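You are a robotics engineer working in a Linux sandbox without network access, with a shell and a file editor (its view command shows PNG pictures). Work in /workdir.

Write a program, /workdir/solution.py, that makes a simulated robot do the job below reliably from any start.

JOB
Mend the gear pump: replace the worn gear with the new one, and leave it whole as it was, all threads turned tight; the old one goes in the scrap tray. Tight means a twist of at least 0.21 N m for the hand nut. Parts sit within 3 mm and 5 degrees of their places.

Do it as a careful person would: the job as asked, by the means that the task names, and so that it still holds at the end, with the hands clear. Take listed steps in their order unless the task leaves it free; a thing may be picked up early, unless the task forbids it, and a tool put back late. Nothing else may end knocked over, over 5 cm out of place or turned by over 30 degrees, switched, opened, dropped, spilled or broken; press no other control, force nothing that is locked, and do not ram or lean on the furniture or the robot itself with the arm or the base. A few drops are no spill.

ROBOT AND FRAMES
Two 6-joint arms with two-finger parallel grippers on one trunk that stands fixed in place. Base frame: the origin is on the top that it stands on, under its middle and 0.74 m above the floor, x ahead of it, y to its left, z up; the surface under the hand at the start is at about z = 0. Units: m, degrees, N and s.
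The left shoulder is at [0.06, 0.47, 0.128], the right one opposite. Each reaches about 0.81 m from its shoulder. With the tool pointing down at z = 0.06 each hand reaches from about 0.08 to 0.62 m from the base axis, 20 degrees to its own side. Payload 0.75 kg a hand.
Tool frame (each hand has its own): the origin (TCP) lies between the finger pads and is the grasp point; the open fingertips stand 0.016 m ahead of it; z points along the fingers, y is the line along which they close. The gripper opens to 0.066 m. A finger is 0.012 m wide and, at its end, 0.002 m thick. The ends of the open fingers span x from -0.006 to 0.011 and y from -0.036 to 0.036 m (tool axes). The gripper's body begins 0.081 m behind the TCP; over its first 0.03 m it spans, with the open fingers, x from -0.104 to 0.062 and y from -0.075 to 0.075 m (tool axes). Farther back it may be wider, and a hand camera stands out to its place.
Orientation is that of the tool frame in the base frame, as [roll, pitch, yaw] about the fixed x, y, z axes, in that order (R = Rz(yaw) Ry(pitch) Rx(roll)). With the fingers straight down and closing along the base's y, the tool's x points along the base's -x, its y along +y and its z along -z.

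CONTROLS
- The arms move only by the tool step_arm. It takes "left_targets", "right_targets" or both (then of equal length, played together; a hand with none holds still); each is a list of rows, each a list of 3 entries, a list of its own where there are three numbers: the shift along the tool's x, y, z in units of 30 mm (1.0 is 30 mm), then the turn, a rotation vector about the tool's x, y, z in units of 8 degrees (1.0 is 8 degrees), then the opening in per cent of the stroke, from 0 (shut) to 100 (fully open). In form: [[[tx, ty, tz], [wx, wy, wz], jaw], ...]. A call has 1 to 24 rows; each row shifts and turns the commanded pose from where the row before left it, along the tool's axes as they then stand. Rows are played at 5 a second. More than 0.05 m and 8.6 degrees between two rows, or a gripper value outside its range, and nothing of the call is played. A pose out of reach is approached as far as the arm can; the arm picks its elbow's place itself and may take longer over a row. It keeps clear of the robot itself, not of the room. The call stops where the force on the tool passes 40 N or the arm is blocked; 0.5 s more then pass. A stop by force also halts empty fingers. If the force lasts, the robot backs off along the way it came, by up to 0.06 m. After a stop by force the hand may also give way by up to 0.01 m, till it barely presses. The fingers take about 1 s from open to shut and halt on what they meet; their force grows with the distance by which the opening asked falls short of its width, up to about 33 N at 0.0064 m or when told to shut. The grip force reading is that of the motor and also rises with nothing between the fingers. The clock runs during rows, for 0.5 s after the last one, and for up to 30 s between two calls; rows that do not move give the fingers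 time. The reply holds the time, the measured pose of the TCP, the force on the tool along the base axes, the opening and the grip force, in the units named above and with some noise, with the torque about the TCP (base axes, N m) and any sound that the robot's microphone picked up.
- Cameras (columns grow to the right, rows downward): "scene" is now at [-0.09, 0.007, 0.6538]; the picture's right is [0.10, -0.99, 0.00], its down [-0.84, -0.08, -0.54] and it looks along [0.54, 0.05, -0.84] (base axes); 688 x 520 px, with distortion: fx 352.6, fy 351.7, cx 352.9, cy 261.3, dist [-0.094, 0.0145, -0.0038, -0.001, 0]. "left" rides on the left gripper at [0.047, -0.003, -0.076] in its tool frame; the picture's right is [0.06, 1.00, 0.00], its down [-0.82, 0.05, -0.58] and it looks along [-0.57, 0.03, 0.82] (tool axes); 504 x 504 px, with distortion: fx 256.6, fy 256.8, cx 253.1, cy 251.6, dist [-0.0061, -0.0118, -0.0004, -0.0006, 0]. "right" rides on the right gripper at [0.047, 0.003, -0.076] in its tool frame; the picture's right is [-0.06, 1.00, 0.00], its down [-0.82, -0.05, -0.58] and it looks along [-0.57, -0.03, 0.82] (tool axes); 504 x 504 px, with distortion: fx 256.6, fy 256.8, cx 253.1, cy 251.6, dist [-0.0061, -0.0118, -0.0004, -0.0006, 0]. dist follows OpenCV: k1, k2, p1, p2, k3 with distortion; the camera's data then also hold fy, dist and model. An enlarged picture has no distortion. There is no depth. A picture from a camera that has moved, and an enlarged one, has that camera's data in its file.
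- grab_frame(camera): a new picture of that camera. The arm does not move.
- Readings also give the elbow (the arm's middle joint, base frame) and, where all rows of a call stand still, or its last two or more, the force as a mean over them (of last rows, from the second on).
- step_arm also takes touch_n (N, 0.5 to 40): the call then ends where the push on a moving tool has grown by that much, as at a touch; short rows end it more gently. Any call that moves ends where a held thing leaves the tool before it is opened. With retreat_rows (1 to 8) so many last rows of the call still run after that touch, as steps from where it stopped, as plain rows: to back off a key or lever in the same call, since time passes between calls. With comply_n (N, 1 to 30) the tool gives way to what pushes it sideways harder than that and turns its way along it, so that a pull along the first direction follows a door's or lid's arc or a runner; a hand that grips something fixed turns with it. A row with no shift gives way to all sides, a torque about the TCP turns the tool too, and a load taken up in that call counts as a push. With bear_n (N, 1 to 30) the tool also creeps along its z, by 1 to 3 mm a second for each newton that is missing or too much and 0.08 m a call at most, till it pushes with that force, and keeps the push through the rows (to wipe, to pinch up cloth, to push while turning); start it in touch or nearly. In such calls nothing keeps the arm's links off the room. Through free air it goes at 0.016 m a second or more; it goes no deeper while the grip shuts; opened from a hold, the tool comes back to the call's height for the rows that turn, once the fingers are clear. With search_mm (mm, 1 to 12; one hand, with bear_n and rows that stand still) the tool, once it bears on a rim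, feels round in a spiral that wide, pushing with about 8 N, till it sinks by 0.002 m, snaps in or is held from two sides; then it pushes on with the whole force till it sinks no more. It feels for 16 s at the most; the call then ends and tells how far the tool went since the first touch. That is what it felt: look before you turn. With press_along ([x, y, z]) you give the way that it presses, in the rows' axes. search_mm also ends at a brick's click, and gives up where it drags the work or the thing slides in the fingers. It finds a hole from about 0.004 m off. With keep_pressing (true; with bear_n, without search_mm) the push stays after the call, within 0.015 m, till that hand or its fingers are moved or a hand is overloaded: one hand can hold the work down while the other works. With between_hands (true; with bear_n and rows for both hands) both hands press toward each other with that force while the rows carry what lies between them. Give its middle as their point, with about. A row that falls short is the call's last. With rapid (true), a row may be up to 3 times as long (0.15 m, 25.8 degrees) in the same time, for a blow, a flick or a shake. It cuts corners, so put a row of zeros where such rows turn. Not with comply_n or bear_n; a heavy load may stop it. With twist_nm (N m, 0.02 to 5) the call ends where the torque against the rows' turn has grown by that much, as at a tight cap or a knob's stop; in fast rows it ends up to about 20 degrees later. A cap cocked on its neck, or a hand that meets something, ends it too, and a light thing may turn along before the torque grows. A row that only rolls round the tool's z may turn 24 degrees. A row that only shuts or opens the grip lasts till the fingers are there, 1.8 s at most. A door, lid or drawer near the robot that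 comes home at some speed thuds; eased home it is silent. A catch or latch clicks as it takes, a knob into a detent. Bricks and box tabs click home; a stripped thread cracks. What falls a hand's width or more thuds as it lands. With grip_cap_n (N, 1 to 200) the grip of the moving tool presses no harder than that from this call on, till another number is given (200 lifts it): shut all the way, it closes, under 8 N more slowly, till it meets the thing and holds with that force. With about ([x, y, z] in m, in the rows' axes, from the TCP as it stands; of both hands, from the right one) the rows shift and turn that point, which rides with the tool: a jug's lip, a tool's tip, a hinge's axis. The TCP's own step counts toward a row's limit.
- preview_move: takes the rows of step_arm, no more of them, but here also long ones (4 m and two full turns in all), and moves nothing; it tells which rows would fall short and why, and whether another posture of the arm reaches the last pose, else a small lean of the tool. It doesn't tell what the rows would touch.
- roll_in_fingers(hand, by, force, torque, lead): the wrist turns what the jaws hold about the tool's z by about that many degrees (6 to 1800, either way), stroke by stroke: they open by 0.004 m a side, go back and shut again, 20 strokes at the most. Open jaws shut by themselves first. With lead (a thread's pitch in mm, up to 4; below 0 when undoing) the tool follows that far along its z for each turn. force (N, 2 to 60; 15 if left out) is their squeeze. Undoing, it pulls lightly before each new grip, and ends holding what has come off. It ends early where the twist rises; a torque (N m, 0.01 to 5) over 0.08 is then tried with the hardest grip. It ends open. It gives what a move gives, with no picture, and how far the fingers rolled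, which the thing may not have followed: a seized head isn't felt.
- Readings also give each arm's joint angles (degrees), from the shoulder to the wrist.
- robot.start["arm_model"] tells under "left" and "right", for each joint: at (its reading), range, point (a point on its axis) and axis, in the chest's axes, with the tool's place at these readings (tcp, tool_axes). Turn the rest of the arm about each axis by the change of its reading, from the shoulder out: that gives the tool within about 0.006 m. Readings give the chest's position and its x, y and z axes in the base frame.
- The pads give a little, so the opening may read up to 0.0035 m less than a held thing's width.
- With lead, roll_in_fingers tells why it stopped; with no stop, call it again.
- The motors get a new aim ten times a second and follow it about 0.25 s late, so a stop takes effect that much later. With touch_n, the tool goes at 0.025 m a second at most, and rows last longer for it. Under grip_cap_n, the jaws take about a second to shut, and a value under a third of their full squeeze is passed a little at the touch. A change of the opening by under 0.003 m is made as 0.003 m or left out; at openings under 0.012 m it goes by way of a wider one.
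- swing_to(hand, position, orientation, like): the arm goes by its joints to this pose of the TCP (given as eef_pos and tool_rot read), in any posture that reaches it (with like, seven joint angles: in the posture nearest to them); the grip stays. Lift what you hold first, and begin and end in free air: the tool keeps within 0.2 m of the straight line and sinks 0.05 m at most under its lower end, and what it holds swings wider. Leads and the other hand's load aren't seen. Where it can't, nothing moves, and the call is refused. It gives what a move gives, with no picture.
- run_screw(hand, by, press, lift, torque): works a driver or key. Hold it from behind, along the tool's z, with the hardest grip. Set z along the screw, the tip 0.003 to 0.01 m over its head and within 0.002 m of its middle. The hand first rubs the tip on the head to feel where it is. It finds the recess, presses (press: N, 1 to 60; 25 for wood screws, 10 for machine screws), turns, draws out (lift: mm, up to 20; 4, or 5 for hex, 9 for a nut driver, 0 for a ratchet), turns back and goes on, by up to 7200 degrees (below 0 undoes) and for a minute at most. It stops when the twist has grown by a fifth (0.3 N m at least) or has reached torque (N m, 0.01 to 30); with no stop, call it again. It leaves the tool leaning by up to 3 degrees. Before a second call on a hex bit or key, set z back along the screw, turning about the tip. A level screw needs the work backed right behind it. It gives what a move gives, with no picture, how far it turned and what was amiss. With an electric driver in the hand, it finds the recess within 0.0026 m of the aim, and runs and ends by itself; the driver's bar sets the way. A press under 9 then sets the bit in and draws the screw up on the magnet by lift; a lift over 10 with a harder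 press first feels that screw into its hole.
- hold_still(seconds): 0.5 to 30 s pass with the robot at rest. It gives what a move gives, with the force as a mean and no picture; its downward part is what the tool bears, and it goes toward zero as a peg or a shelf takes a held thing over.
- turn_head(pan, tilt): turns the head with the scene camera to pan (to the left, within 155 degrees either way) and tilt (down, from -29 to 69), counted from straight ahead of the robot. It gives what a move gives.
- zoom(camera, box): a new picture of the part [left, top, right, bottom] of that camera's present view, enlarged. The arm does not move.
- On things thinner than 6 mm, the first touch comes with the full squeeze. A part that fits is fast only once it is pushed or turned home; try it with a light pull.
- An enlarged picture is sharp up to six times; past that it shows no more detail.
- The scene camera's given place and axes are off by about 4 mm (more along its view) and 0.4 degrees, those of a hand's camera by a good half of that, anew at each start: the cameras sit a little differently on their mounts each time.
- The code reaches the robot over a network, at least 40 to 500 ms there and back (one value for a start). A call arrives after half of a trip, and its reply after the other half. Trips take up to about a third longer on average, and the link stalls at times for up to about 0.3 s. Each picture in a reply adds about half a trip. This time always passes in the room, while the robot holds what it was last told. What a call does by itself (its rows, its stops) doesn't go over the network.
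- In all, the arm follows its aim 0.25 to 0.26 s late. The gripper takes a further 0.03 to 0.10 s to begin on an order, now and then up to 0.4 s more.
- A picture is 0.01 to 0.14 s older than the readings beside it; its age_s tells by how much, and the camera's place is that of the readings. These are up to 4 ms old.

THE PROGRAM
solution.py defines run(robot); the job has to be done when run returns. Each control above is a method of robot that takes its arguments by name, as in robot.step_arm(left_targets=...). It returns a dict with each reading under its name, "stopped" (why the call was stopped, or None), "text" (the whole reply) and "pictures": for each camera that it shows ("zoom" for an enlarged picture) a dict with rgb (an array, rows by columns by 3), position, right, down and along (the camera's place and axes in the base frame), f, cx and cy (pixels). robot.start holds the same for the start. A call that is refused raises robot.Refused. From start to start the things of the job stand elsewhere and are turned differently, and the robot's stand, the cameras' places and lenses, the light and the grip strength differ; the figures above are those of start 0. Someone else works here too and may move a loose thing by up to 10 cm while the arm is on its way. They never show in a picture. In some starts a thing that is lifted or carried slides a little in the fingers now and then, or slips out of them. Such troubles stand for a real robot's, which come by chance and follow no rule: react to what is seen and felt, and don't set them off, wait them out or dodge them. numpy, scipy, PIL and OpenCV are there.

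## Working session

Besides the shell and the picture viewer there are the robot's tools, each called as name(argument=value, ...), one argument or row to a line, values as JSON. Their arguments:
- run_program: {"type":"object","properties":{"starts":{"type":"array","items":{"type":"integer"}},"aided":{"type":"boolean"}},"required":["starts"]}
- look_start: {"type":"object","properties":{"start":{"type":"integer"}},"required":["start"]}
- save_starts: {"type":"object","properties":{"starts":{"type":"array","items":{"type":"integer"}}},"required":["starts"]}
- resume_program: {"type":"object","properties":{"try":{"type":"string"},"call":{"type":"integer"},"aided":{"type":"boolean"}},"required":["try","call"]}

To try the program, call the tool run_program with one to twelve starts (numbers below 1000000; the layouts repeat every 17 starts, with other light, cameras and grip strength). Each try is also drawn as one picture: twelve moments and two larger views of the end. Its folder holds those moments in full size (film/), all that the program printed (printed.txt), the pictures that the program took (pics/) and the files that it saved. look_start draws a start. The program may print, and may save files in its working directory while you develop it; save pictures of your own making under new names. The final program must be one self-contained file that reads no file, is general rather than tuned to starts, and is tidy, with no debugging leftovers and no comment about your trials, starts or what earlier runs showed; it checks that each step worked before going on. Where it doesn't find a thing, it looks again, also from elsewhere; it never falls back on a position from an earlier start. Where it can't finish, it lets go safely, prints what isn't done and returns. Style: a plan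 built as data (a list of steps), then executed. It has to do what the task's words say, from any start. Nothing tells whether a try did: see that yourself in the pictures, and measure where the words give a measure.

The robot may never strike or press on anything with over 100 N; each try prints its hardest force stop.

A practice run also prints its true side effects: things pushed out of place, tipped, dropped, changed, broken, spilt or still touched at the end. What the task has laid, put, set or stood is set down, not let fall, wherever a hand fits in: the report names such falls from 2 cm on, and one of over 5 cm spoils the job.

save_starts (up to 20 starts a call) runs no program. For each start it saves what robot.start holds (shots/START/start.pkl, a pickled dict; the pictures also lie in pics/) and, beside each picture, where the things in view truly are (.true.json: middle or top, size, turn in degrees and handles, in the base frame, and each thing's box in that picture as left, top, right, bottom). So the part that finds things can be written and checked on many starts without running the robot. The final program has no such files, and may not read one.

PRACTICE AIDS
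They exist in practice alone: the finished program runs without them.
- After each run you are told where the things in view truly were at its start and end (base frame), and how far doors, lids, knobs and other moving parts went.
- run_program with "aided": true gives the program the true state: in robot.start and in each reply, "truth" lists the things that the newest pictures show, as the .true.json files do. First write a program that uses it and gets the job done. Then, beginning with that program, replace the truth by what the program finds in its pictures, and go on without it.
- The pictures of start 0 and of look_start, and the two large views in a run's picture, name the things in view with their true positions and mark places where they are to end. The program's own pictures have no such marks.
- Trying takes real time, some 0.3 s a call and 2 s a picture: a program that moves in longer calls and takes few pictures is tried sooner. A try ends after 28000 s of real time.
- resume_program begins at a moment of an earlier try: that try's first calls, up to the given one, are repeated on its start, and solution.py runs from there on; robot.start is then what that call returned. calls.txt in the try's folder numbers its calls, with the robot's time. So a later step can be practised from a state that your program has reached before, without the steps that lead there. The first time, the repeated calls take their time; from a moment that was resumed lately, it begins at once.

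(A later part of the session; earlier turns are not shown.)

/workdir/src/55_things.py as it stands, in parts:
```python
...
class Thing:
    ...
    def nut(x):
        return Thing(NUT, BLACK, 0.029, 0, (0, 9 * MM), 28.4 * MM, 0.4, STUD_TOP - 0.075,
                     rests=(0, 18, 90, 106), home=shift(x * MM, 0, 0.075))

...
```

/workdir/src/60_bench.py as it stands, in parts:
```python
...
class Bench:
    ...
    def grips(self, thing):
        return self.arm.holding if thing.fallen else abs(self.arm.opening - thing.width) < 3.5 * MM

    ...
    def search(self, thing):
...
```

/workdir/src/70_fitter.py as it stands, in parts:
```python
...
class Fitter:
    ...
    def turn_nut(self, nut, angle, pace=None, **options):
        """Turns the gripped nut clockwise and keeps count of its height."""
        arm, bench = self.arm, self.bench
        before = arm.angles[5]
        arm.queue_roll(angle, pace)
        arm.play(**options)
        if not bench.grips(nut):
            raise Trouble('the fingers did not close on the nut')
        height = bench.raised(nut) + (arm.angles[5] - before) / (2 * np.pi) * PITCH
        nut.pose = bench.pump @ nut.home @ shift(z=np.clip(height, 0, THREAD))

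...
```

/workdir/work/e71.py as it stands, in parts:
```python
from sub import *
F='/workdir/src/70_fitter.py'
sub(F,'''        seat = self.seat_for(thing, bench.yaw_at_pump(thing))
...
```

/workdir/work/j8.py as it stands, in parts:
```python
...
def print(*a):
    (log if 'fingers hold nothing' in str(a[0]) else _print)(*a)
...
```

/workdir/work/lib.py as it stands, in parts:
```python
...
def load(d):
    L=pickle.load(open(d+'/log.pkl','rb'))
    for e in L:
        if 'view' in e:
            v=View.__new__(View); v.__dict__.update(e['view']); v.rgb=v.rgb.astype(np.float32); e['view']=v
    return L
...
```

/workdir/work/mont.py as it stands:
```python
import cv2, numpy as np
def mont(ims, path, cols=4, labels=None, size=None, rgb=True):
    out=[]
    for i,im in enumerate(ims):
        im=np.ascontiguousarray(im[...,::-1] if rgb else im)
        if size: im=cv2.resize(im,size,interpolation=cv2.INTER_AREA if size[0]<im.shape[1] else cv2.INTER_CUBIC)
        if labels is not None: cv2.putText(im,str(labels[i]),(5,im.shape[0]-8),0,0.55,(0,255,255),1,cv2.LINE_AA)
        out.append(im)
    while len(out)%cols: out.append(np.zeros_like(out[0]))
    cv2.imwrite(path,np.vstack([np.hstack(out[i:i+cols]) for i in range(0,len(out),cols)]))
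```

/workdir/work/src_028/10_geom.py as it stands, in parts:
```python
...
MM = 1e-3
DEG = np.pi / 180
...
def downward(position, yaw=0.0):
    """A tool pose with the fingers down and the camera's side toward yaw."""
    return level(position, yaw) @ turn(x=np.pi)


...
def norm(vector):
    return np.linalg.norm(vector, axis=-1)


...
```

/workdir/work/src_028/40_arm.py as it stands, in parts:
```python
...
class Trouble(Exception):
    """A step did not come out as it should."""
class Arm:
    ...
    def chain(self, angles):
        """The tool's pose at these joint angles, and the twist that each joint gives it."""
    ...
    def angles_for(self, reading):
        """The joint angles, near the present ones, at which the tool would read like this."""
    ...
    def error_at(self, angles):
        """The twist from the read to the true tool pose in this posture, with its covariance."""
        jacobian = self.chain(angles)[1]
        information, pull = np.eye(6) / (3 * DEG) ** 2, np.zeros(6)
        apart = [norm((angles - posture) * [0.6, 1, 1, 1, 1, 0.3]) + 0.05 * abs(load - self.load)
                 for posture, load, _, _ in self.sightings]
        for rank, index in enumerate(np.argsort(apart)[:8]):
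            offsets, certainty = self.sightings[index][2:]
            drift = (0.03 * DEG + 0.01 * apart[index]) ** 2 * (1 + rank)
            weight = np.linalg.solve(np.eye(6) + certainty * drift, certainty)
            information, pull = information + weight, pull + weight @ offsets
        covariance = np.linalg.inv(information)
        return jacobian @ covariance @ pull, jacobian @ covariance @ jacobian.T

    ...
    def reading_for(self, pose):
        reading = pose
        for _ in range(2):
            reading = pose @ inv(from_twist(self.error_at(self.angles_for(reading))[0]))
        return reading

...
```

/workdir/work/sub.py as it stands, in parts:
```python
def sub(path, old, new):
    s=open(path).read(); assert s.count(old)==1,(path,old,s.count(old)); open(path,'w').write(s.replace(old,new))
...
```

```bash
cd /workdir && cat > work/t59.py <<'EOF'
from lib import *
import re
def est(arm,a,w):
    J=arm.chain(a)[1]; I,pull=np.eye(6)/(3*DEG)**2,np.zeros(6)
    apart=[norm((a-p)*w)+.05*abs(l) for p,l,_,_ in arm.sightings]
    for rank,k in enumerate(np.argsort(apart)[:8]):
        o,c=arm.sightings[k][2:]; drift=(0.03*DEG+.01*apart[k])**2*(1+rank); W=np.linalg.solve(np.eye(6)+c*drift,c); I=I+W; pull=pull+W@o
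    return J@np.linalg.solve(I,pull)
WS=[[.6,1,1,1,1,.3],[.6,1,1,1,1,.1],[.6,1,1,1,1,.03],[.6,1,1,1,1,0],[1,1,1,1,1,.03],[2,1,1,1,1,.03],[2,1,1,1,1,.1]]
R={}
for d in sorted(glob.glob('/workdir/runs/0[23][15]_*')):
    L=open(d+'/calls.log').read().split('\n'); step=-1; sh={}
    for l in L:
        if l.startswith('====='): step=int(l.split()[1])
        m=re.search(r'open (\S+) grip (\S+) q5 (\S+) tip \[\s*(\S+)\s+(\S+)\s+(\S+)\s*\] yaw (\S+)',l)
        if m and step in(1,2,12,13):
            o,g,q,x,y,z,yaw=map(float,m.groups())
            if g>15 and z<100 and abs(abs(x)-46)<12 and abs(y)<12 and abs(abs(q)-163)<5:
                a=np.radians(yaw); sh.setdefault((step,q>0),[]).append((x-46*np.sign(x))*np.sin(a)-y*np.cos(a))
    for (step,p),v in sh.items():
        try: s=pickle.load(open(d+'/ckpt_%02d.pkl'%(step+1),'rb'))
        except: continue
        arm=Arm.__new__(Arm); arm.__dict__.update(s['arm']); P=s['bench']['pump']
        a=arm.angles_for(arm.reading_for(P@downward((.046 if step in(1,12) else -.046,0,.102),0))); a[5]=(163 if p else -163)*DEG
        e0=est(arm,a,WS[0])[1]/MM
        R.setdefault((step,p),[]).append([np.median(v)+est(arm,a,w)[1]/MM-e0 for w in WS])
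for k,v in sorted(R.items()): v=np.array(v); print(k,len(v),'mean',v.mean(0),'rms',np.sqrt((v**2).mean(0)),'max',np.abs(v).max(0))
EOF
work/py work/t59.py
```

```text
(1, True) 24 mean [-0.03  0.11  0.19  0.21  0.2   0.2   0.16] rms [0.6  0.34 0.29 0.3  0.29 0.29 0.28] max [1.41 0.93 0.59 0.59 0.58 0.57 0.62]
(2, True) 24 mean [-0.34 -0.36 -0.36 -0.36 -0.36 -0.35 -0.35] rms [0.47 0.48 0.5  0.5  0.49 0.48 0.48] max [1.02 1.06 1.08 1.08 1.07 1.05 1.05]
(12, False) 22 mean [0.22 0.26 0.3  0.3  0.25 0.22 0.21] rms [0.33 0.37 0.41 0.41 0.36 0.33 0.33] max [0.6  0.72 0.76 0.77 0.72 0.63 0.63]
(12, True) 22 mean [-0.06  0.02  0.15  0.15  0.12  0.1   0.06] rms [1.29 0.84 0.31 0.29 0.24 0.22 0.23] max [3.25 2.57 0.72 0.6  0.45 0.46 0.48]
(13, False) 22 mean [ 0.2   0.22  0.2  -0.24  0.17  0.06  0.21] rms [0.54 0.47 0.44 0.41 0.4  0.31 0.44] max [1.29 1.2  1.04 0.74 1.   0.83 1.03]
(13, True) 22 mean [-0.33 -0.33 -0.36 -0.33 -0.36 -0.34 -0.33] rms [0.46 0.46 0.48 0.49 0.48 0.47 0.46] max [1.01 1.03 1.05 0.96 1.05 1.04 1.03]
```

```bash
cd /workdir && cat > work/e72.py <<'EOF'
from sub import *
F='/workdir/src/70_fitter.py'; A='/workdir/src/40_arm.py'
sub(A,"[0.6, 1, 1, 1, 1, 0.3]","[2, 1, 1, 1, 1, 0.03]")
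sub(F,'''        if not bench.grips(nut):
            raise Trouble('the fingers did not close on the nut')''','''        if abs(arm.opening - nut.width) > 2 * MM:
            raise Trouble('the fingers are not squarely on the nut')''')
EOF
work/py work/e72.py; cat src/20_solids.py; ./mk j2; awk 'length>120' src/*.py
```

```text
# ----------------------------------------------------------------------------
# Solids: they give the edges to look for and tell what they hide.
# ----------------------------------------------------------------------------

def resample(corners, spacing, closed=True):
    """Evenly spaced points along a polyline, with their tangents."""
    corners = np.asarray(corners, float)
    if closed:
        corners = np.vstack([corners, corners[:1]])
    run = np.r_[0, np.cumsum(norm(np.diff(corners, axis=0)))]
    count = max(int(run[-1] / spacing), 20 if closed else 3)
    at = (np.arange(count) + 0.5) * run[-1] / count

    def along(s):
        return np.column_stack([np.interp(s, run, column) for column in corners.T])

    tangents = along(at + 0.2 * MM) - along(at - 0.2 * MM)
    return along(at), tangents / norm(tangents)[:, None]


def lifted(flat, z):
    return np.column_stack([flat, np.full(len(flat), z)])


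class Prism:
    """An upright solid on a rounded rectangle; sizes are given in mm.

    shows names its useful edges: (t)op, (h)oles, (b)ottom and the (s)ides of a cylinder.
    """

    def __init__(self, length, width, corner, z, at=(0, 0), holes=(), shows='th', spacing=2.0):
        self.core = (np.array([length, width]) / 2 - corner) * MM
        self.corner = corner * MM
        self.bottom, self.top = z[0] * MM, z[1] * MM
        self.at = np.array(at) * MM
        self.holes = [(np.array([x * MM, 0]), bore * MM / 2) for x, bore in holes]
        self.shows = shows
        self.rim = resample(self.outline() + self.at, spacing * MM)
        angles = np.linspace(0, 2 * np.pi, 48, endpoint=False)
        ring = np.column_stack([np.cos(angles), -np.sin(angles)])
        self.hole_rims = [resample(at + radius * ring, 1.2 * MM) for at, radius in self.holes]

    def outline(self):
        arcs = []
        for quarter, signs in enumerate([(1, 1), (-1, 1), (-1, -1), (1, -1)]):
            angles = (quarter + np.linspace(0, 1, 13)) * np.pi / 2
            arcs.append(self.core * signs + self.corner * np.column_stack([np.cos(angles), np.sin(angles)]))
        return np.vstack(arcs)

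    def gap(self, flat):
        """How far points lie outside the outline."""
        over = np.abs(flat - self.at) - self.core
        return norm(np.maximum(over, 0)) + np.minimum(over.max(-1), 0) - self.corner

    def edges(self, eye):
        """Points and tangents of the edges that face the eye."""
        near, far = (self.top, self.bottom) if eye[2] > self.bottom else (self.bottom, self.top)
        flat, tangents = self.rim
        found = []
        for p, t in [self.rim] * ('t' in self.shows) + self.hole_rims * ('h' in self.shows):
            found.append((lifted(p, near), lifted(t, 0)))
        if 'b' in self.shows:
            facing = ((eye[:2] - flat) * tangents[:, ::-1] * [1, -1]).sum(1) / norm(eye - lifted(flat, far))
            wide = facing * abs(near - far) > 1.5 * MM
            found.append((lifted(flat[wide], far), lifted(tangents[wide], 0)))
        for x, y in self.sides(eye):
            found.append(resample([(x, y, self.bottom), (x, y, self.top)], 2.5 * MM, closed=False))
        return found

    def sides(self, eye):
        """Where its upright edges stand."""
        away = eye[:2] - self.at
        if 's' not in self.shows or norm(away) < 2 * self.corner:
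            return []
        angles = np.arctan2(away[1], away[0]) + np.array([1, -1]) * np.arccos(self.corner / norm(away))
        return self.at + self.corner * np.column_stack([np.cos(angles), np.sin(angles)])

    def hides(self, points, eye, margin):
        """Which points have this solid between them and the eye."""
        rise = eye[2] - points[:, 2]
        rise = np.where(np.abs(rise) < 1e-6, 1e-6, rise)
        ends = np.sort((np.array([[self.bottom], [self.top]]) - points[:, 2]) / rise, axis=0)
        beyond = (norm(points[:, :2] - self.at) + norm(self.core) + self.corner) / norm(points[:, :2] - eye[:2])
        first, last = np.maximum(ends[0], 0), np.minimum(ends[1], np.minimum(beyond, 1))
        crossing = np.flatnonzero(last - first > 1e-4)
        parts = np.linspace(first[crossing], last[crossing], 9)[..., None]
        flat = points[crossing, :2] * (1 - parts) + eye[:2] * parts
        gap = self.gap(flat)
        for at, radius in self.holes:
            gap = np.maximum(gap, radius - norm(flat - at))
        hidden = np.zeros(len(points), bool)
        hidden[crossing] = (gap < margin).any(0)
        return hidden


class Cog(Prism):
    """A toothed wheel; flank lists the radius and half width along a tooth."""

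    def __init__(self, teeth, flank, z):
        self.teeth, self.flank = teeth, np.array(flank) * MM
        super().__init__(2 * flank[-1][0], 2 * flank[-1][0], flank[-1][0], z, shows='tb', spacing=1.0)
        self.tips = self.outline().reshape(teeth, -1, 2)[:, len(flank) - 1:len(flank) + 1].reshape(-1, 2)

    def sides(self, eye):
        return self.tips if norm(eye[:2]) > 0.6 * norm(eye) else []

    def hides(self, points, eye, margin):
        return super().hides(points, eye, margin - 1.5 * MM * (margin < 0))

    def outline(self):
        tooth = lifted(np.vstack([self.flank * [1, -1], self.flank[::-1]]), 0)
        return np.vstack([apply(turn(z=2 * np.pi * n / self.teeth), tooth)[:, :2] for n in range(self.teeth)])


class Walls(Prism):
    """A prism that is hollow but for its thin sides."""

    def gap(self, flat):
        return np.abs(super().gap(flat) + 2 * MM) - 2 * MM


def cylinder(diameter, z, at=(0, 0), **more):
    return Prism(diameter, diameter, diameter / 2, z, at, **more)


def visible_edges(shape, pose, others=()):
    """The points and tangents of a shape's edges that nothing hides.

    pose and the poses of the others, (shape, pose) pairs, are in the camera's frame.
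    """
    eye = inv(pose)[:3, 3]
    found = [(p, t, np.full(len(p), n)) for n, solid in enumerate(shape) for p, t in solid.edges(eye)]
    points, tangents, owner = (np.concatenate(column) for column in zip(*found))
    hidden = np.zeros(len(points), bool)
    for n, solid in enumerate(shape):
        own = owner == n
        hidden[own] |= solid.hides(points[own], eye, -0.15 * MM)
        hidden[~own] |= solid.hides(points[~own], eye, 0.4 * MM)
    for other, other_pose in others:
        into = inv(other_pose) @ pose
        for solid in other:
            hidden |= solid.hides(apply(into, points), apply(into, eye), 1.2 * MM)
    return points[~hidden], tangents[~hidden]


def carried(things, motion):
    return [(shape, motion @ pose) for shape, pose in things]


def corners_of(shape, pose):
    return apply(pose, np.vstack([lifted(s.rim[0], z) for s in shape for z in (s.bottom, s.top)]))


def clearance(points, things):
    """The least distance of each set of points from these (shape, pose) pairs."""
    least = np.full(points.shape[:-2], np.inf)
    for shape, pose in things:
        local = apply(inv(pose), points)
        for solid in shape:
            beyond = np.maximum(local[..., 2] - solid.top, solid.bottom - local[..., 2])
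            least = np.minimum(least, np.maximum(solid.gap(local[..., :2]), beyond).min(-1))
    return least
1914 solution.py
```

```bash
cd /workdir && ./mk && grep -n "truth\|open(\|pickle" solution.py; cp solution.py work/sol_032.py
```

```text
1795 solution.py
```

run_program(
  starts=[61,62,63,64,65,66,67,68,69,70,71,72],
  aided=false,
)

```text
start 61: the program ran to its end; ended at 696 s after 443 calls; force stops 0; side effects: none; picture: runs/032_start61/film.png
truly, at the start (base frame, m): new gear middle [0.207, 0.463, 0.025], turned 67.0 degrees; wear plate middle [0.26, 0.272, 0.052], turned -90.0 degrees; bearing plate middle [0.26, 0.272, 0.061], turned -90.0 degrees; pump cover middle [0.26, 0.272, 0.077], turned -90.0 degrees; hand nut middle [0.26, 0.318, 0.084], turned -90.0 degrees; hand nut middle [0.26, 0.226, 0.084], turned -90.0 degrees; scrap tray top [0.178, 0.065, 0.004], turned -76.0 degrees; stirrer gland middle [0.262, -0.669, 0.077], turned -90.0 degrees; stem thermometer middle [0.2, -0.669, 0.049], turned -90.0 degrees; leaflet middle [0.539, -0.308, 0.133], turned -90.0 degrees; leaflet middle [0.561, 0.157, 0.133], turned -108.0 degrees
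truly, at the end (base frame, m): new gear middle [0.26, 0.257, 0.04], turned -36.0 degrees; wear plate middle [0.26, 0.273, 0.052], turned -90.0 degrees; bearing plate middle [0.26, 0.272, 0.061], turned -90.0 degrees; pump cover middle [0.26, 0.273, 0.077], turned -90.0 degrees; hand nut middle [0.26, 0.318, 0.084], turned 178.0 degrees; hand nut middle [0.26, 0.226, 0.084], turned 35.0 degrees; worn gear middle [0.179, 0.068, 0.029], turned -87.0 degrees; scrap tray top [0.178, 0.065, 0.004], turned -76.0 degrees; scrap tray middle [0.178, 0.065, 0.018], turned -76.0 degrees; centring ring middle [0.226, -0.052, 0.007], turned -90.0 degrees; centring ring middle [0.298, -0.052, 0.007], turned -90.0 degrees; hose nozzle middle [0.24, -0.122, 0.024], turned -90.0 degrees; vent plug middle [0.315, -0.118, 0.024], turned -90.0 degrees; stirrer gland middle [0.262, -0.669, 0.077], turned -90.0 degrees; centring ring middle [0.37, -0.052, 0.007], turned -90.0 degrees; stem thermometer middle [0.2, -0.669, 0.049], turned -90.0 degrees
The pump is mended.

start 62: the program ran to its end; ended at 791 s after 474 calls; force stops 0; side effects: none; picture: runs/032_start62/film.png
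truly, at the start (base frame, m): new gear middle [0.352, 0.363, 0.025], turned -134.0 degrees; wear plate middle [0.26, 0.272, 0.052], turned -90.0 degrees; bearing plate middle [0.26, 0.272, 0.061], turned -90.0 degrees; pump cover middle [0.26, 0.272, 0.077], turned -90.0 degrees; hand nut middle [0.26, 0.318, 0.084], turned -90.0 degrees; hand nut middle [0.26, 0.226, 0.084], turned -90.0 degrees; scrap tray top [0.235, 0.084, 0.004], turned -59.0 degrees; stirrer gland middle [0.262, -0.669, 0.077], turned -90.0 degrees; stem thermometer middle [0.2, -0.669, 0.049], turned -90.0 degrees; leaflet middle [0.539, -0.308, 0.133], turned -90.0 degrees; leaflet middle [0.529, 0.142, 0.133], turned -86.0 degrees; scrap tray middle [0.235, 0.084, 0.018], turned -59.0 degrees
truly, at the end (base frame, m): new gear middle [0.26, 0.256, 0.04], turned -108.0 degrees; wear plate middle [0.26, 0.271, 0.052], turned -90.0 degrees; bearing plate middle [0.261, 0.272, 0.061], turned -90.0 degrees; pump cover middle [0.26, 0.271, 0.077], turned -90.0 degrees; hand nut middle [0.26, 0.318, 0.084], turned -171.0 degrees; hand nut middle [0.26, 0.226, 0.084], turned 29.0 degrees; worn gear middle [0.235, 0.086, 0.029], turned -87.0 degrees; scrap tray top [0.235, 0.084, 0.004], turned -59.0 degrees; scrap tray middle [0.235, 0.084, 0.018], turned -59.0 degrees; centring ring middle [0.226, -0.052, 0.007], turned -90.0 degrees; centring ring middle [0.298, -0.052, 0.007], turned -90.0 degrees; centring ring middle [0.37, -0.052, 0.007], turned -90.0 degrees; hose nozzle middle [0.24, -0.122, 0.024], turned -90.0 degrees; vent plug middle [0.315, -0.118, 0.024], turned -90.0 degrees; stirrer gland middle [0.262, -0.669, 0.077], turned -90.0 degrees; stem thermometer middle [0.2, -0.669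, 0.049], turned -90.0 degrees
lift off the bearing plate: stopped in row 5 (left hand): the held thing left the tool; the commanded pose is now the measured one
put back the bearing plate: stopped in row 4 (left hand): the held thing left the tool; the commanded pose is now the measured one
put back the bearing plate: stopped in row 5 (left hand): the held thing left the tool; the commanded pose is now the measured one
go over the left nut again: the nut is not down on the cover
The pump is mended.

start 63: the program ran to its end; ended at 720 s after 447 calls; force stops 0; side effects: none; picture: runs/032_start63/film.png
truly, at the start (base frame, m): new gear middle [0.122, 0.2, 0.025], turned -38.0 degrees; wear plate middle [0.21, 0.222, 0.052], turned -90.0 degrees; bearing plate middle [0.21, 0.222, 0.061], turned -90.0 degrees; pump cover middle [0.21, 0.222, 0.077], turned -90.0 degrees; hand nut middle [0.21, 0.268, 0.084], turned -90.0 degrees; hand nut middle [0.21, 0.176, 0.084], turned -90.0 degrees; scrap tray top [0.202, 0.021, 0.004], turned -104.0 degrees; leaflet middle [0.489, -0.358, 0.133], turned -90.0 degrees; stirrer gland middle [0.212, -0.719, 0.077], turned -90.0 degrees; vacuum sensor middle [0.34, -0.172, 0.026], turned -90.0 degrees; leaflet middle [0.511, 0.115, 0.133], turned -76.0 degrees; vent plug middle [0.265, -0.168, 0.024], turned -90.0 degrees; hose nozzle middle [0.19, -0.172, 0.024], turned -90.0 degrees; paddle stirrer middle [0.425, -0.815, 0.09], turned -90.0 degrees
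truly, at the end (base frame, m): new gear middle [0.21, 0.207, 0.04], turned -36.0 degrees; wear plate middle [0.21, 0.222, 0.052], turned -90.0 degrees; bearing plate middle [0.21, 0.223, 0.061], turned -90.0 degrees; pump cover middle [0.21, 0.222, 0.076], turned -90.0 degrees; hand nut middle [0.21, 0.268, 0.083], turned 139.0 degrees; hand nut middle [0.21, 0.176, 0.083], turned 7.0 degrees; worn gear middle [0.2, 0.021, 0.029], turned -87.0 degrees; scrap tray top [0.202, 0.021, 0.004], turned -104.0 degrees; scrap tray middle [0.202, 0.021, 0.018], turned -104.0 degrees; centring ring middle [0.176, -0.102, 0.007], turned -90.0 degrees; centring ring middle [0.248, -0.102, 0.007], turned -90.0 degrees; centring ring middle [0.32, -0.102, 0.007], turned -90.0 degrees; hose nozzle middle [0.19, -0.172, 0.024], turned -90.0 degrees; vent plug middle [0.265, -0.168, 0.024], turned -90.0 degrees; vacuum sensor middle [0.34, -0.172, 0.026], turned -90.0 degrees; leaflet middle [0.489, -0.358, 0.133], turned -90.0 degrees
The pump is mended.

start 64: the program ran to its end; ended at 990 s after 511 calls; force stops 0; side effects: none; picture: runs/032_start64/film.png
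truly, at the start (base frame, m): new gear middle [0.095, 0.33, 0.025], turned -78.0 degrees; wear plate middle [0.21, 0.222, 0.052], turned -90.0 degrees; bearing plate middle [0.21, 0.222, 0.061], turned -90.0 degrees; pump cover middle [0.21, 0.222, 0.077], turned -90.0 degrees; hand nut middle [0.21, 0.268, 0.084], turned -90.0 degrees; hand nut middle [0.21, 0.176, 0.084], turned -90.0 degrees; scrap tray top [0.154, 0.021, 0.004], turned -78.0 degrees; leaflet middle [0.489, -0.358, 0.133], turned -90.0 degrees; vacuum sensor middle [0.34, -0.172, 0.026], turned -90.0 degrees; vent plug middle [0.265, -0.168, 0.024], turned -90.0 degrees; hose nozzle middle [0.19, -0.172, 0.024], turned -90.0 degrees
truly, at the end (base frame, m): drive gear middle [0.21, 0.237, 0.04], turned -90.0 degrees; new gear middle [0.21, 0.207, 0.04], turned -108.0 degrees; wear plate middle [0.21, 0.222, 0.052], turned -90.0 degrees; bearing plate middle [0.21, 0.222, 0.061], turned -90.0 degrees; pump cover middle [0.21, 0.223, 0.077], turned -90.0 degrees; hand nut middle [0.21, 0.268, 0.084], turned -156.0 degrees; hand nut middle [0.21, 0.176, 0.084], turned 12.0 degrees; worn gear middle [0.154, 0.024, 0.029], turned 43.0 degrees; scrap tray top [0.154, 0.021, 0.004], turned -78.0 degrees; scrap tray middle [0.154, 0.021, 0.018], turned -78.0 degrees; centring ring middle [0.176, -0.102, 0.007], turned -90.0 degrees; centring ring middle [0.248, -0.102, 0.007], turned -90.0 degrees; hose nozzle middle [0.19, -0.172, 0.024], turned -90.0 degrees; vent plug middle [0.265, -0.168, 0.024], turned -90.0 degrees; centring ring middle [0.32, -0.102, 0.007], turned -90.0 degrees; leaflet middle [0.489, -0.358, 0.133], turned -90.0 degrees
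lift off the bearing plate: stopped in row 7 (left hand): the held thing left the tool; the commanded pose is now the measured one
put the worn gear in the scrap tray: a part is nowhere to be seen
put the worn gear in the scrap tray: a part is nowhere to be seen
put back the bearing plate: the fingers hold nothing
put back the bearing plate: stopped in row 1 (left hand): the held thing left the tool; the commanded pose is now the measured one
The pump is mended.

start 65: the program ran to its end; ended at 964 s after 503 calls; force stops 0; side effects: none; picture: runs/032_start65/film.png
truly, at the start (base frame, m): new gear middle [0.377, 0.204, 0.025], turned 109.0 degrees; wear plate middle [0.26, 0.272, 0.052], turned -90.0 degrees; bearing plate middle [0.26, 0.272, 0.061], turned -90.0 degrees; pump cover middle [0.26, 0.272, 0.077], turned -90.0 degrees; hand nut middle [0.26, 0.318, 0.084], turned -90.0 degrees; hand nut middle [0.26, 0.226, 0.084], turned -90.0 degrees; scrap tray top [0.161, 0.097, 0.004], turned -102.0 degrees; stirrer gland middle [0.262, -0.669, 0.077], turned -90.0 degrees; stem thermometer middle [0.2, -0.669, 0.049], turned -90.0 degrees; leaflet middle [0.539, -0.308, 0.133], turned -90.0 degrees; leaflet middle [0.55, 0.219, 0.133], turned -86.0 degrees
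truly, at the end (base frame, m): new gear middle [0.26, 0.257, 0.04], turned 109.0 degrees; wear plate middle [0.26, 0.272, 0.052], turned -89.0 degrees; bearing plate middle [0.26, 0.272, 0.061], turned -90.0 degrees; pump cover middle [0.26, 0.272, 0.076], turned -90.0 degrees; hand nut middle [0.26, 0.318, 0.083], turned 148.0 degrees; hand nut middle [0.26, 0.226, 0.083], turned 0.0 degrees; worn gear middle [0.162, 0.1, 0.029], turned -87.0 degrees; scrap tray top [0.161, 0.097, 0.004], turned -102.0 degrees; scrap tray middle [0.161, 0.097, 0.018], turned -102.0 degrees; centring ring middle [0.226, -0.052, 0.007], turned -90.0 degrees; centring ring middle [0.298, -0.052, 0.007], turned -90.0 degrees; stirrer gland middle [0.262, -0.669, 0.077], turned -90.0 degrees; hose nozzle middle [0.24, -0.122, 0.024], turned -90.0 degrees; stem thermometer middle [0.2, -0.669, 0.049], turned -90.0 degrees; vent plug middle [0.315, -0.118, 0.024], turned -90.0 degrees; centring ring middle [0.37, -0.052, 0.007], turned -90.0 degrees
screw on the left nut: the nut is not down on the cover
screw on the left nut: the nut is not down on the cover
screw on the left nut: the nut is not down on the cover
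The pump is mended.

start 66: the program ran to its end; ended at 842 s after 440 calls; force stops 0; side effects: none; picture: runs/032_start66/film.png
truly, at the start (base frame, m): new gear middle [0.221, 0.405, 0.025], turned 63.0 degrees; wear plate middle [0.26, 0.272, 0.052], turned -90.0 degrees; bearing plate middle [0.26, 0.272, 0.061], turned -90.0 degrees; pump cover middle [0.26, 0.272, 0.077], turned -90.0 degrees; hand nut middle [0.26, 0.318, 0.084], turned -90.0 degrees; hand nut middle [0.26, 0.226, 0.084], turned -90.0 degrees; scrap tray top [0.329, 0.097, 0.004], turned -96.0 degrees; stirrer gland middle [0.262, -0.669, 0.077], turned -90.0 degrees; stem thermometer middle [0.2, -0.669, 0.049], turned -90.0 degrees; leaflet middle [0.539, -0.308, 0.133], turned -90.0 degrees; leaflet middle [0.519, 0.186, 0.133], turned -87.0 degrees
truly, at the end (base frame, m): new gear middle [0.26, 0.256, 0.04], turned 72.0 degrees; wear plate middle [0.26, 0.271, 0.052], turned -90.0 degrees; bearing plate middle [0.259, 0.272, 0.061], turned -90.0 degrees; pump cover middle [0.261, 0.271, 0.077], turned -90.0 degrees; hand nut middle [0.26, 0.318, 0.084], turned -173.0 degrees; hand nut middle [0.26, 0.226, 0.084], turned -17.0 degrees; worn gear middle [0.33, 0.096, 0.029], turned -87.0 degrees; scrap tray top [0.329, 0.097, 0.004], turned -96.0 degrees; scrap tray middle [0.329, 0.097, 0.018], turned -96.0 degrees; leaflet middle [0.519, 0.186, 0.133], turned -87.0 degrees; centring ring middle [0.298, -0.052, 0.007], turned -90.0 degrees; centring ring middle [0.37, -0.052, 0.007], turned -90.0 degrees; centring ring middle [0.226, -0.052, 0.007], turned -90.0 degrees; vent plug middle [0.315, -0.118, 0.024], turned -90.0 degrees; vacuum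 sensor middle [0.39, -0.122, 0.026], turned -90.0 degrees; hose nozzle middle [0.24, -0.122, 0.024], turned -90.0 degrees
The pump is mended.

start 67: the program ran to its end; ended at 711 s after 438 calls; force stops 0; side effects: none; picture: runs/032_start67/film.png
truly, at the start (base frame, m): new gear middle [0.113, 0.351, 0.025], turned -113.0 degrees; wear plate middle [0.26, 0.272, 0.052], turned -90.0 degrees; bearing plate middle [0.26, 0.272, 0.061], turned -90.0 degrees; pump cover middle [0.26, 0.272, 0.077], turned -90.0 degrees; hand nut middle [0.26, 0.318, 0.084], turned -90.0 degrees; hand nut middle [0.26, 0.226, 0.084], turned -90.0 degrees; scrap tray top [0.303, 0.109, 0.004], turned 173.0 degrees; stirrer gland middle [0.262, -0.669, 0.077], turned -90.0 degrees; stem thermometer middle [0.2, -0.669, 0.049], turned -90.0 degrees; leaflet middle [0.552, 0.323, 0.133], turned -71.0 degrees; leaflet middle [0.539, -0.308, 0.133], turned -90.0 degrees; scrap tray middle [0.303, 0.109, 0.018], turned 173.0 degrees
truly, at the end (base frame, m): wear plate middle [0.261, 0.272, 0.052], turned -90.0 degrees; bearing plate middle [0.26, 0.272, 0.061], turned -90.0 degrees; pump cover middle [0.259, 0.271, 0.076], turned -90.0 degrees; hand nut middle [0.26, 0.318, 0.083], turned 127.0 degrees; hand nut middle [0.26, 0.226, 0.083], turned -3.0 degrees; worn gear middle [0.306, 0.11, 0.029], turned -87.0 degrees; scrap tray top [0.303, 0.109, 0.004], turned 173.0 degrees; scrap tray middle [0.303, 0.109, 0.018], turned 173.0 degrees; centring ring middle [0.298, -0.052, 0.007], turned -90.0 degrees; centring ring middle [0.37, -0.052, 0.007], turned -90.0 degrees; centring ring middle [0.226, -0.052, 0.007], turned -90.0 degrees; vent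 plug middle [0.315, -0.118, 0.024], turned -90.0 degrees; stirrer gland middle [0.262, -0.669, 0.077], turned -90.0 degrees; vacuum sensor middle [0.39, -0.122, 0.026], turned -90.0 degrees; hose nozzle middle [0.24, -0.122, 0.024], turned -90.0 degrees; stem thermometer middle [0.2, -0.669, 0.049], turned -90.0 degrees
The pump is mended.

start 68: the program ran to its end; ended at 861 s after 457 calls; force stops 0; side effects: none; picture: runs/032_start68/film.png
truly, at the start (base frame, m): new gear middle [0.191, 0.278, 0.025], turned -36.0 degrees; wear plate middle [0.26, 0.272, 0.052], turned -90.0 degrees; bearing plate middle [0.26, 0.272, 0.061], turned -90.0 degrees; pump cover middle [0.26, 0.272, 0.077], turned -90.0 degrees; hand nut middle [0.26, 0.318, 0.084], turned -90.0 degrees; hand nut middle [0.26, 0.226, 0.084], turned -90.0 degrees; scrap tray top [0.206, 0.076, 0.004], turned -100.0 degrees; stirrer gland middle [0.262, -0.669, 0.077], turned -90.0 degrees; leaflet middle [0.556, 0.26, 0.133], turned -84.0 degrees; stem thermometer middle [0.2, -0.669, 0.049], turned -90.0 degrees; leaflet middle [0.539, -0.308, 0.133], turned -90.0 degrees
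truly, at the end (base frame, m): new gear middle [0.26, 0.256, 0.04], turned 36.0 degrees; wear plate middle [0.261, 0.271, 0.052], turned -90.0 degrees; bearing plate middle [0.26, 0.272, 0.061], turned -90.0 degrees; pump cover middle [0.261, 0.272, 0.076], turned -90.0 degrees; hand nut middle [0.26, 0.318, 0.083], turned -171.0 degrees; hand nut middle [0.26, 0.226, 0.083], turned -21.0 degrees; worn gear middle [0.205, 0.078, 0.029], turned -87.0 degrees; scrap tray top [0.206, 0.076, 0.004], turned -100.0 degrees; scrap tray middle [0.206, 0.076, 0.018], turned -100.0 degrees; centring ring middle [0.226, -0.052, 0.007], turned -90.0 degrees; centring ring middle [0.298, -0.052, 0.007], turned -90.0 degrees; hose nozzle middle [0.24, -0.122, 0.024], turned -90.0 degrees; vent plug middle [0.315, -0.118, 0.024], turned -90.0 degrees; centring ring middle [0.37, -0.052, 0.007], turned -90.0 degrees; stirrer gland middle [0.262, -0.669, 0.077], turned -90.0 degrees; stem thermometer middle [0.2, -0.669, 0.049], turned -90.0 degrees
lift off the bearing plate: stopped in row 8 (left hand): the held thing left the tool; the commanded pose is now the measured one
lift off the bearing plate: stopped in row 9 (left hand): the held thing left the tool; the commanded pose is now the measured one
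The pump is mended.

start 69: the program ran to its end; ended at 683 s after 453 calls; force stops 0; side effects: none; picture: runs/032_start69/film.png
truly, at the start (base frame, m): new gear middle [0.371, 0.276, 0.025], turned -87.0 degrees; wear plate middle [0.26, 0.272, 0.052], turned -90.0 degrees; bearing plate middle [0.26, 0.272, 0.061], turned -90.0 degrees; pump cover middle [0.26, 0.272, 0.077], turned -90.0 degrees; hand nut middle [0.26, 0.318, 0.084], turned -90.0 degrees; hand nut middle [0.26, 0.226, 0.084], turned -90.0 degrees; scrap tray top [0.163, 0.066, 0.004], turned -101.0 degrees; stirrer gland middle [0.262, -0.669, 0.077], turned -90.0 degrees; stem thermometer middle [0.2, -0.669, 0.049], turned -90.0 degrees; leaflet middle [0.548, 0.195, 0.133], turned -102.0 degrees; leaflet middle [0.539, -0.308, 0.133], turned -90.0 degrees; scrap tray middle [0.163, 0.066, 0.018], turned -101.0 degrees
truly, at the end (base frame, m): new gear middle [0.26, 0.256, 0.04], turned -72.0 degrees; wear plate middle [0.261, 0.271, 0.052], turned -90.0 degrees; bearing plate middle [0.261, 0.272, 0.061], turned -90.0 degrees; pump cover middle [0.26, 0.272, 0.077], turned -90.0 degrees; hand nut middle [0.26, 0.318, 0.084], turned 169.0 degrees; hand nut middle [0.26, 0.226, 0.084], turned 25.0 degrees; worn gear middle [0.164, 0.067, 0.029], turned -72.0 degrees; scrap tray top [0.163, 0.066, 0.004], turned -101.0 degrees; scrap tray middle [0.163, 0.066, 0.018], turned -101.0 degrees; centring ring middle [0.226, -0.052, 0.007], turned -90.0 degrees; centring ring middle [0.298, -0.052, 0.007], turned -90.0 degrees; hose nozzle middle [0.24, -0.122, 0.024], turned -90.0 degrees; stirrer gland middle [0.262, -0.669, 0.077], turned -90.0 degrees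; vent plug middle [0.315, -0.118, 0.024], turned -90.0 degrees; stem thermometer middle [0.2, -0.669, 0.049], turned -90.0 degrees; centring ring middle [0.37, -0.052, 0.007], turned -90.0 degrees
lift off the cover: stopped in row 12 (left hand): the held thing left the tool; the commanded pose is now the measured one
put back the cover: stopped in row 8 (left hand): the held thing left the tool; the commanded pose is now the measured one
The pump is mended.

start 70: the program ran to its end; ended at 700 s after 474 calls; force stops 0; side effects: none; picture: runs/032_start70/film.png
truly, at the start (base frame, m): new gear middle [0.375, 0.333, 0.025], turned 86.0 degrees; wear plate middle [0.26, 0.222, 0.052], turned -90.0 degrees; bearing plate middle [0.26, 0.222, 0.061], turned -90.0 degrees; pump cover middle [0.26, 0.222, 0.077], turned -90.0 degrees; hand nut middle [0.26, 0.268, 0.084], turned -90.0 degrees; hand nut middle [0.26, 0.176, 0.084], turned -90.0 degrees; scrap tray top [0.232, 0.017, 0.004], turned -76.0 degrees; leaflet middle [0.539, -0.358, 0.133], turned -90.0 degrees; stirrer gland middle [0.262, -0.719, 0.077], turned -90.0 degrees; stem thermometer middle [0.2, -0.719, 0.049], turned -90.0 degrees; leaflet middle [0.566, 0.221, 0.133], turned -97.0 degrees; vent plug middle [0.315, -0.168, 0.024], turned -90.0 degrees; hose nozzle middle [0.24, -0.172, 0.024], turned -90.0 degrees; vacuum sensor middle [0.39, -0.172, 0.026], turned -90.0 degrees
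truly, at the end (base frame, m): new gear middle [0.26, 0.206, 0.04], turned 108.0 degrees; wear plate middle [0.26, 0.222, 0.052], turned -90.0 degrees; bearing plate middle [0.261, 0.222, 0.061], turned -90.0 degrees; pump cover middle [0.26, 0.222, 0.077], turned -90.0 degrees; hand nut middle [0.26, 0.268, 0.084], turned -178.0 degrees; hand nut middle [0.26, 0.176, 0.084], turned 43.0 degrees; worn gear middle [0.232, 0.02, 0.029], turned -87.0 degrees; scrap tray top [0.232, 0.017, 0.004], turned -76.0 degrees; scrap tray middle [0.232, 0.017, 0.018], turned -76.0 degrees; centring ring middle [0.226, -0.102, 0.007], turned -90.0 degrees; centring ring middle [0.298, -0.102, 0.007], turned -90.0 degrees; hose nozzle middle [0.24, -0.172, 0.024], turned -90.0 degrees; centring ring middle [0.37, -0.102, 0.007], turned -90.0 degrees; vent plug middle [0.315, -0.168, 0.024], turned -90.0 degrees; vacuum sensor middle [0.39, -0.172, 0.026], turned -90.0 degrees; stirrer gland middle [0.262, -0.719, 0.077], turned -90.0 degrees
screw on the left nut: the nut is not down on the cover
The pump is mended.

start 71: the program ran to its end; ended at 656 s after 443 calls; force stops 0; side effects: none; picture: runs/032_start71/film.png
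truly, at the start (base frame, m): new gear middle [0.355, 0.317, 0.025], turned 89.0 degrees; wear plate middle [0.26, 0.272, 0.052], turned -90.0 degrees; bearing plate middle [0.26, 0.272, 0.061], turned -90.0 degrees; pump cover middle [0.26, 0.272, 0.077], turned -90.0 degrees; hand nut middle [0.26, 0.318, 0.084], turned -90.0 degrees; hand nut middle [0.26, 0.226, 0.084], turned -90.0 degrees; scrap tray top [0.357, 0.085, 0.004], turned -101.0 degrees; leaflet middle [0.556, 0.274, 0.133], turned -93.0 degrees; stirrer gland middle [0.262, -0.669, 0.077], turned -90.0 degrees; stem thermometer middle [0.2, -0.669, 0.049], turned -90.0 degrees; leaflet middle [0.539, -0.308, 0.133], turned -90.0 degrees; scrap tray middle [0.357, 0.085, 0.018], turned -101.0 degrees
truly, at the end (base frame, m): new gear middle [0.26, 0.256, 0.04], turned 108.0 degrees; wear plate middle [0.261, 0.272, 0.052], turned -90.0 degrees; bearing plate middle [0.26, 0.271, 0.061], turned -90.0 degrees; pump cover middle [0.26, 0.272, 0.076], turned -90.0 degrees; hand nut middle [0.26, 0.318, 0.083], turned 179.0 degrees; hand nut middle [0.26, 0.226, 0.083], turned 32.0 degrees; worn gear middle [0.355, 0.087, 0.029], turned -87.0 degrees; scrap tray top [0.357, 0.085, 0.004], turned -101.0 degrees; scrap tray middle [0.357, 0.085, 0.018], turned -101.0 degrees; centring ring middle [0.37, -0.052, 0.007], turned -90.0 degrees; centring ring middle [0.298, -0.052, 0.007], turned -90.0 degrees; vacuum sensor middle [0.39, -0.122, 0.026], turned -90.0 degrees; vent plug middle [0.315, -0.118, 0.024], turned -90.0 degrees; centring ring middle [0.226, -0.052, 0.007], turned -90.0 degrees; leaflet middle [0.556, 0.274, 0.133], turned -93.0 degrees; stirrer gland middle [0.262, -0.669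, 0.077], turned -90.0 degrees
The pump is mended.

start 72: the program ran to its end; ended at 824 s after 459 calls; force stops 0; side effects: none; picture: runs/032_start72/film.png
truly, at the start (base frame, m): new gear middle [0.326, 0.478, 0.025], turned 168.0 degrees; wear plate middle [0.26, 0.322, 0.052], turned -90.0 degrees; bearing plate middle [0.26, 0.322, 0.061], turned -90.0 degrees; pump cover middle [0.26, 0.322, 0.077], turned -90.0 degrees; hand nut middle [0.26, 0.368, 0.084], turned -90.0 degrees; hand nut middle [0.26, 0.276, 0.084], turned -90.0 degrees; scrap tray top [0.222, 0.119, 0.004], turned -58.0 degrees; stirrer gland middle [0.262, -0.619, 0.077], turned -90.0 degrees; stem thermometer middle [0.2, -0.619, 0.049], turned -90.0 degrees; leaflet middle [0.564, 0.203, 0.133], turned -85.0 degrees; paddle stirrer middle [0.475, -0.715, 0.09], turned -90.0 degrees; leaflet middle [0.539, -0.258, 0.133], turned -90.0 degrees; head plate middle [0.152, -0.745, 0.022], turned 90.0 degrees; scrap tray middle [0.222, 0.119, 0.018], turned -58.0 degrees
truly, at the end (base frame, m): new gear middle [0.26, 0.306, 0.04], turned -180.0 degrees; wear plate middle [0.261, 0.322, 0.052], turned -90.0 degrees; bearing plate middle [0.261, 0.321, 0.061], turned -90.0 degrees; pump cover middle [0.26, 0.322, 0.077], turned -90.0 degrees; hand nut middle [0.26, 0.368, 0.084], turned 7.0 degrees; hand nut middle [0.26, 0.276, 0.084], turned 24.0 degrees; worn gear middle [0.224, 0.119, 0.029], turned -87.0 degrees; scrap tray top [0.222, 0.119, 0.004], turned -58.0 degrees; scrap tray middle [0.222, 0.119, 0.018], turned -58.0 degrees; centring ring middle [0.226, -0.002, 0.007], turned -90.0 degrees; centring ring middle [0.298, -0.002, 0.007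], turned -90.0 degrees; stirrer gland middle [0.262, -0.619, 0.077], turned -90.0 degrees; hose nozzle middle [0.24, -0.072, 0.024], turned -90.0 degrees; stem thermometer middle [0.2, -0.619, 0.049], turned -90.0 degrees; vent plug middle [0.315, -0.068, 0.024], turned -90.0 degrees; centring ring middle [0.37, -0.002, 0.007], turned -90.0 degrees
take off the left nut: stopped in row 6 (left hand): the held thing left the tool; the commanded pose is now the measured one
go over the left nut again: the nut is not down on the cover
The pump is mended.
```

```bash
cd /workdir; ls runs/032_start65; ls runs/032_start65/pics | wc -l; ls runs/032_start65/pics | tail -8; sed -n '335,420p' runs/032_start65/calls.txt | cut -c1-170 | grep -n "zoom\|twist" | head -40
```

```text
calls.txt
film
film.png
pics
printed.txt
solution.py
332
546_zoom.json
546_zoom.png
547_zoom.json
547_zoom.png
549_zoom.json
549_zoom.png
551_zoom.json
551_zoom.png
21:355 685.6 s zoom
22:356 686.3 s zoom
26:360 692.4 s zoom
27:361 693.3 s zoom
29:363 695.6 s zoom
30:364 696.5 s zoom
42:376 719.1 s zoom
43:377 719.8 s zoom
47:381 725.9 s zoom
48:382 726.7 s zoom
50:384 728.9 s zoom
51:385 729.6 s zoom
60:394 748.1 s zoom
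61:395 748.9 s zoom
65:399 754.4 s zoom
66:400 755.2 s zoom
68:402 757.4 s zoom
69:403 758.2 s zoom
78:412 776.5 s zoom
79:413 777.3 s zoom
81:415 782.4 s zoom
83:417 784.9 s zoom
```

View /workdir/runs/032_start65/film.png

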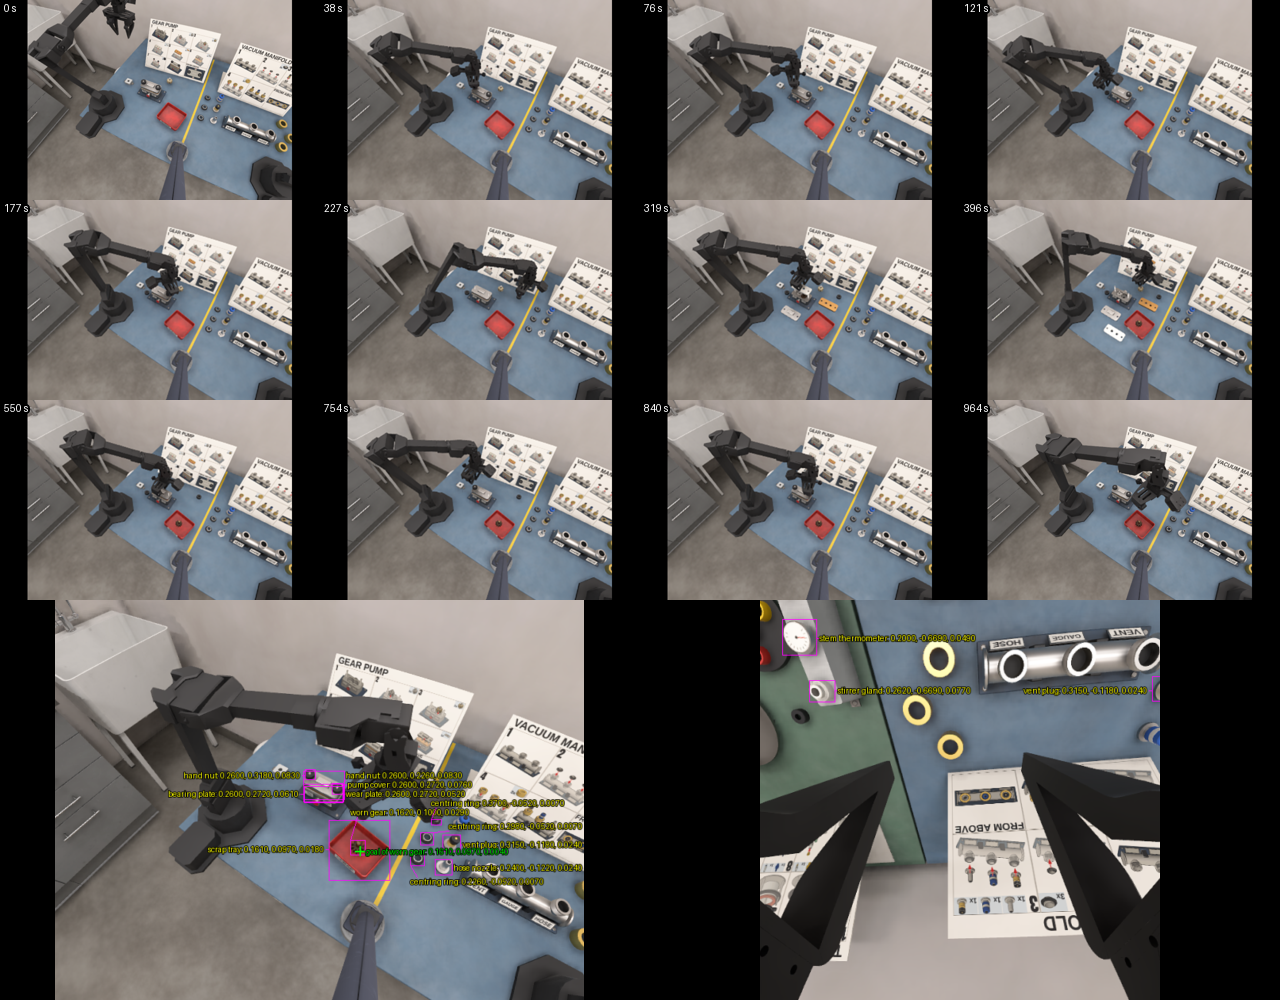

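```bash
cd /workdir && cat > work/t60.py <<'EOF'
import re,glob,sys
for d in sorted(glob.glob('/workdir/runs/'+sys.argv[1])):
    L=open(d+'/calls.log').read().split('\n'); step=-1; out=[]; tight=False
    for i,l in enumerate(L):
        if l.startswith('====='): step=int(l.split()[1]); tight=False
        if '> tighten' in l: tight=True
        m=re.search(r'recognise (\w+) nut (\w+) sup (\S+) tilt (\S+) centre \[\s*(\S+)\s+(\S+)\s+(\S+)\s*\]',l)
        if m and (tight or step==14): out.append('%d%s%s%.1f(%s)'%(step,'*' if tight else ':','' if m[2]=='True' else 'X',float(m[7])-83.6,m[3][1:] if m[3][0]=='0' else '1'))
    print(d[-6:],*out)
EOF
python3 work/t60.py "031_*"; ./mk j2
```

```text
tart49 12*0.1(.95) 13*0.6(.96) 14:-0.7(.95) 14:0.4(.90) 14*0.5(.93)
tart50 12*1.2(.93) 13*0.8(.96) 14:1.2(.92) 14:0.9(.93) 14*1.0(.91)
tart51 12*0.3(.94) 13*-0.5(.94) 14:0.3(.95) 14:0.4(.97) 14*0.0(.95)
tart52 12*1.1(.88) 13*1.1(.92) 14:1.4(.93) 14:0.7(.90) 14*0.0(.89)
tart53 12*-0.3(.93) 13*0.6(.93) 14:0.9(.94) 14:0.3(.93) 14*-0.0(.91)
tart54 12*1.2(.95) 13*0.4(.94) 14:1.3(.97) 14:1.0(.94) 14*1.1(.94)
tart55 12*0.1(.93) 12*0.1(.94) 12*1.1(.94) 13*0.6(.92) 14:0.5(.95) 14:0.5(.95) 14*0.9(.94)
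tart56 12*0.2(.94) 13*0.5(.96) 14:-0.1(.93) 14:0.7(.89) 14*-0.1(.94)
tart57 12*0.4(.95) 13*-0.1(.96) 14:0.2(.94) 14:1.3(.91) 14*0.2(.97)
tart58 12*1.3(.93) 13*0.2(.95) 14:0.8(.96) 14:0.3(.91) 14*0.6(.95)
tart59 12*-0.0(.96) 13*-0.4(.94) 14:0.2(.95) 14:0.6(.95) 14*0.2(.95)
tart60 12*0.8(.95) 13*-0.2(.98) 14:0.2(.93) 14:0.4(.93) 14*0.9(.97)
1914 solution.py
```

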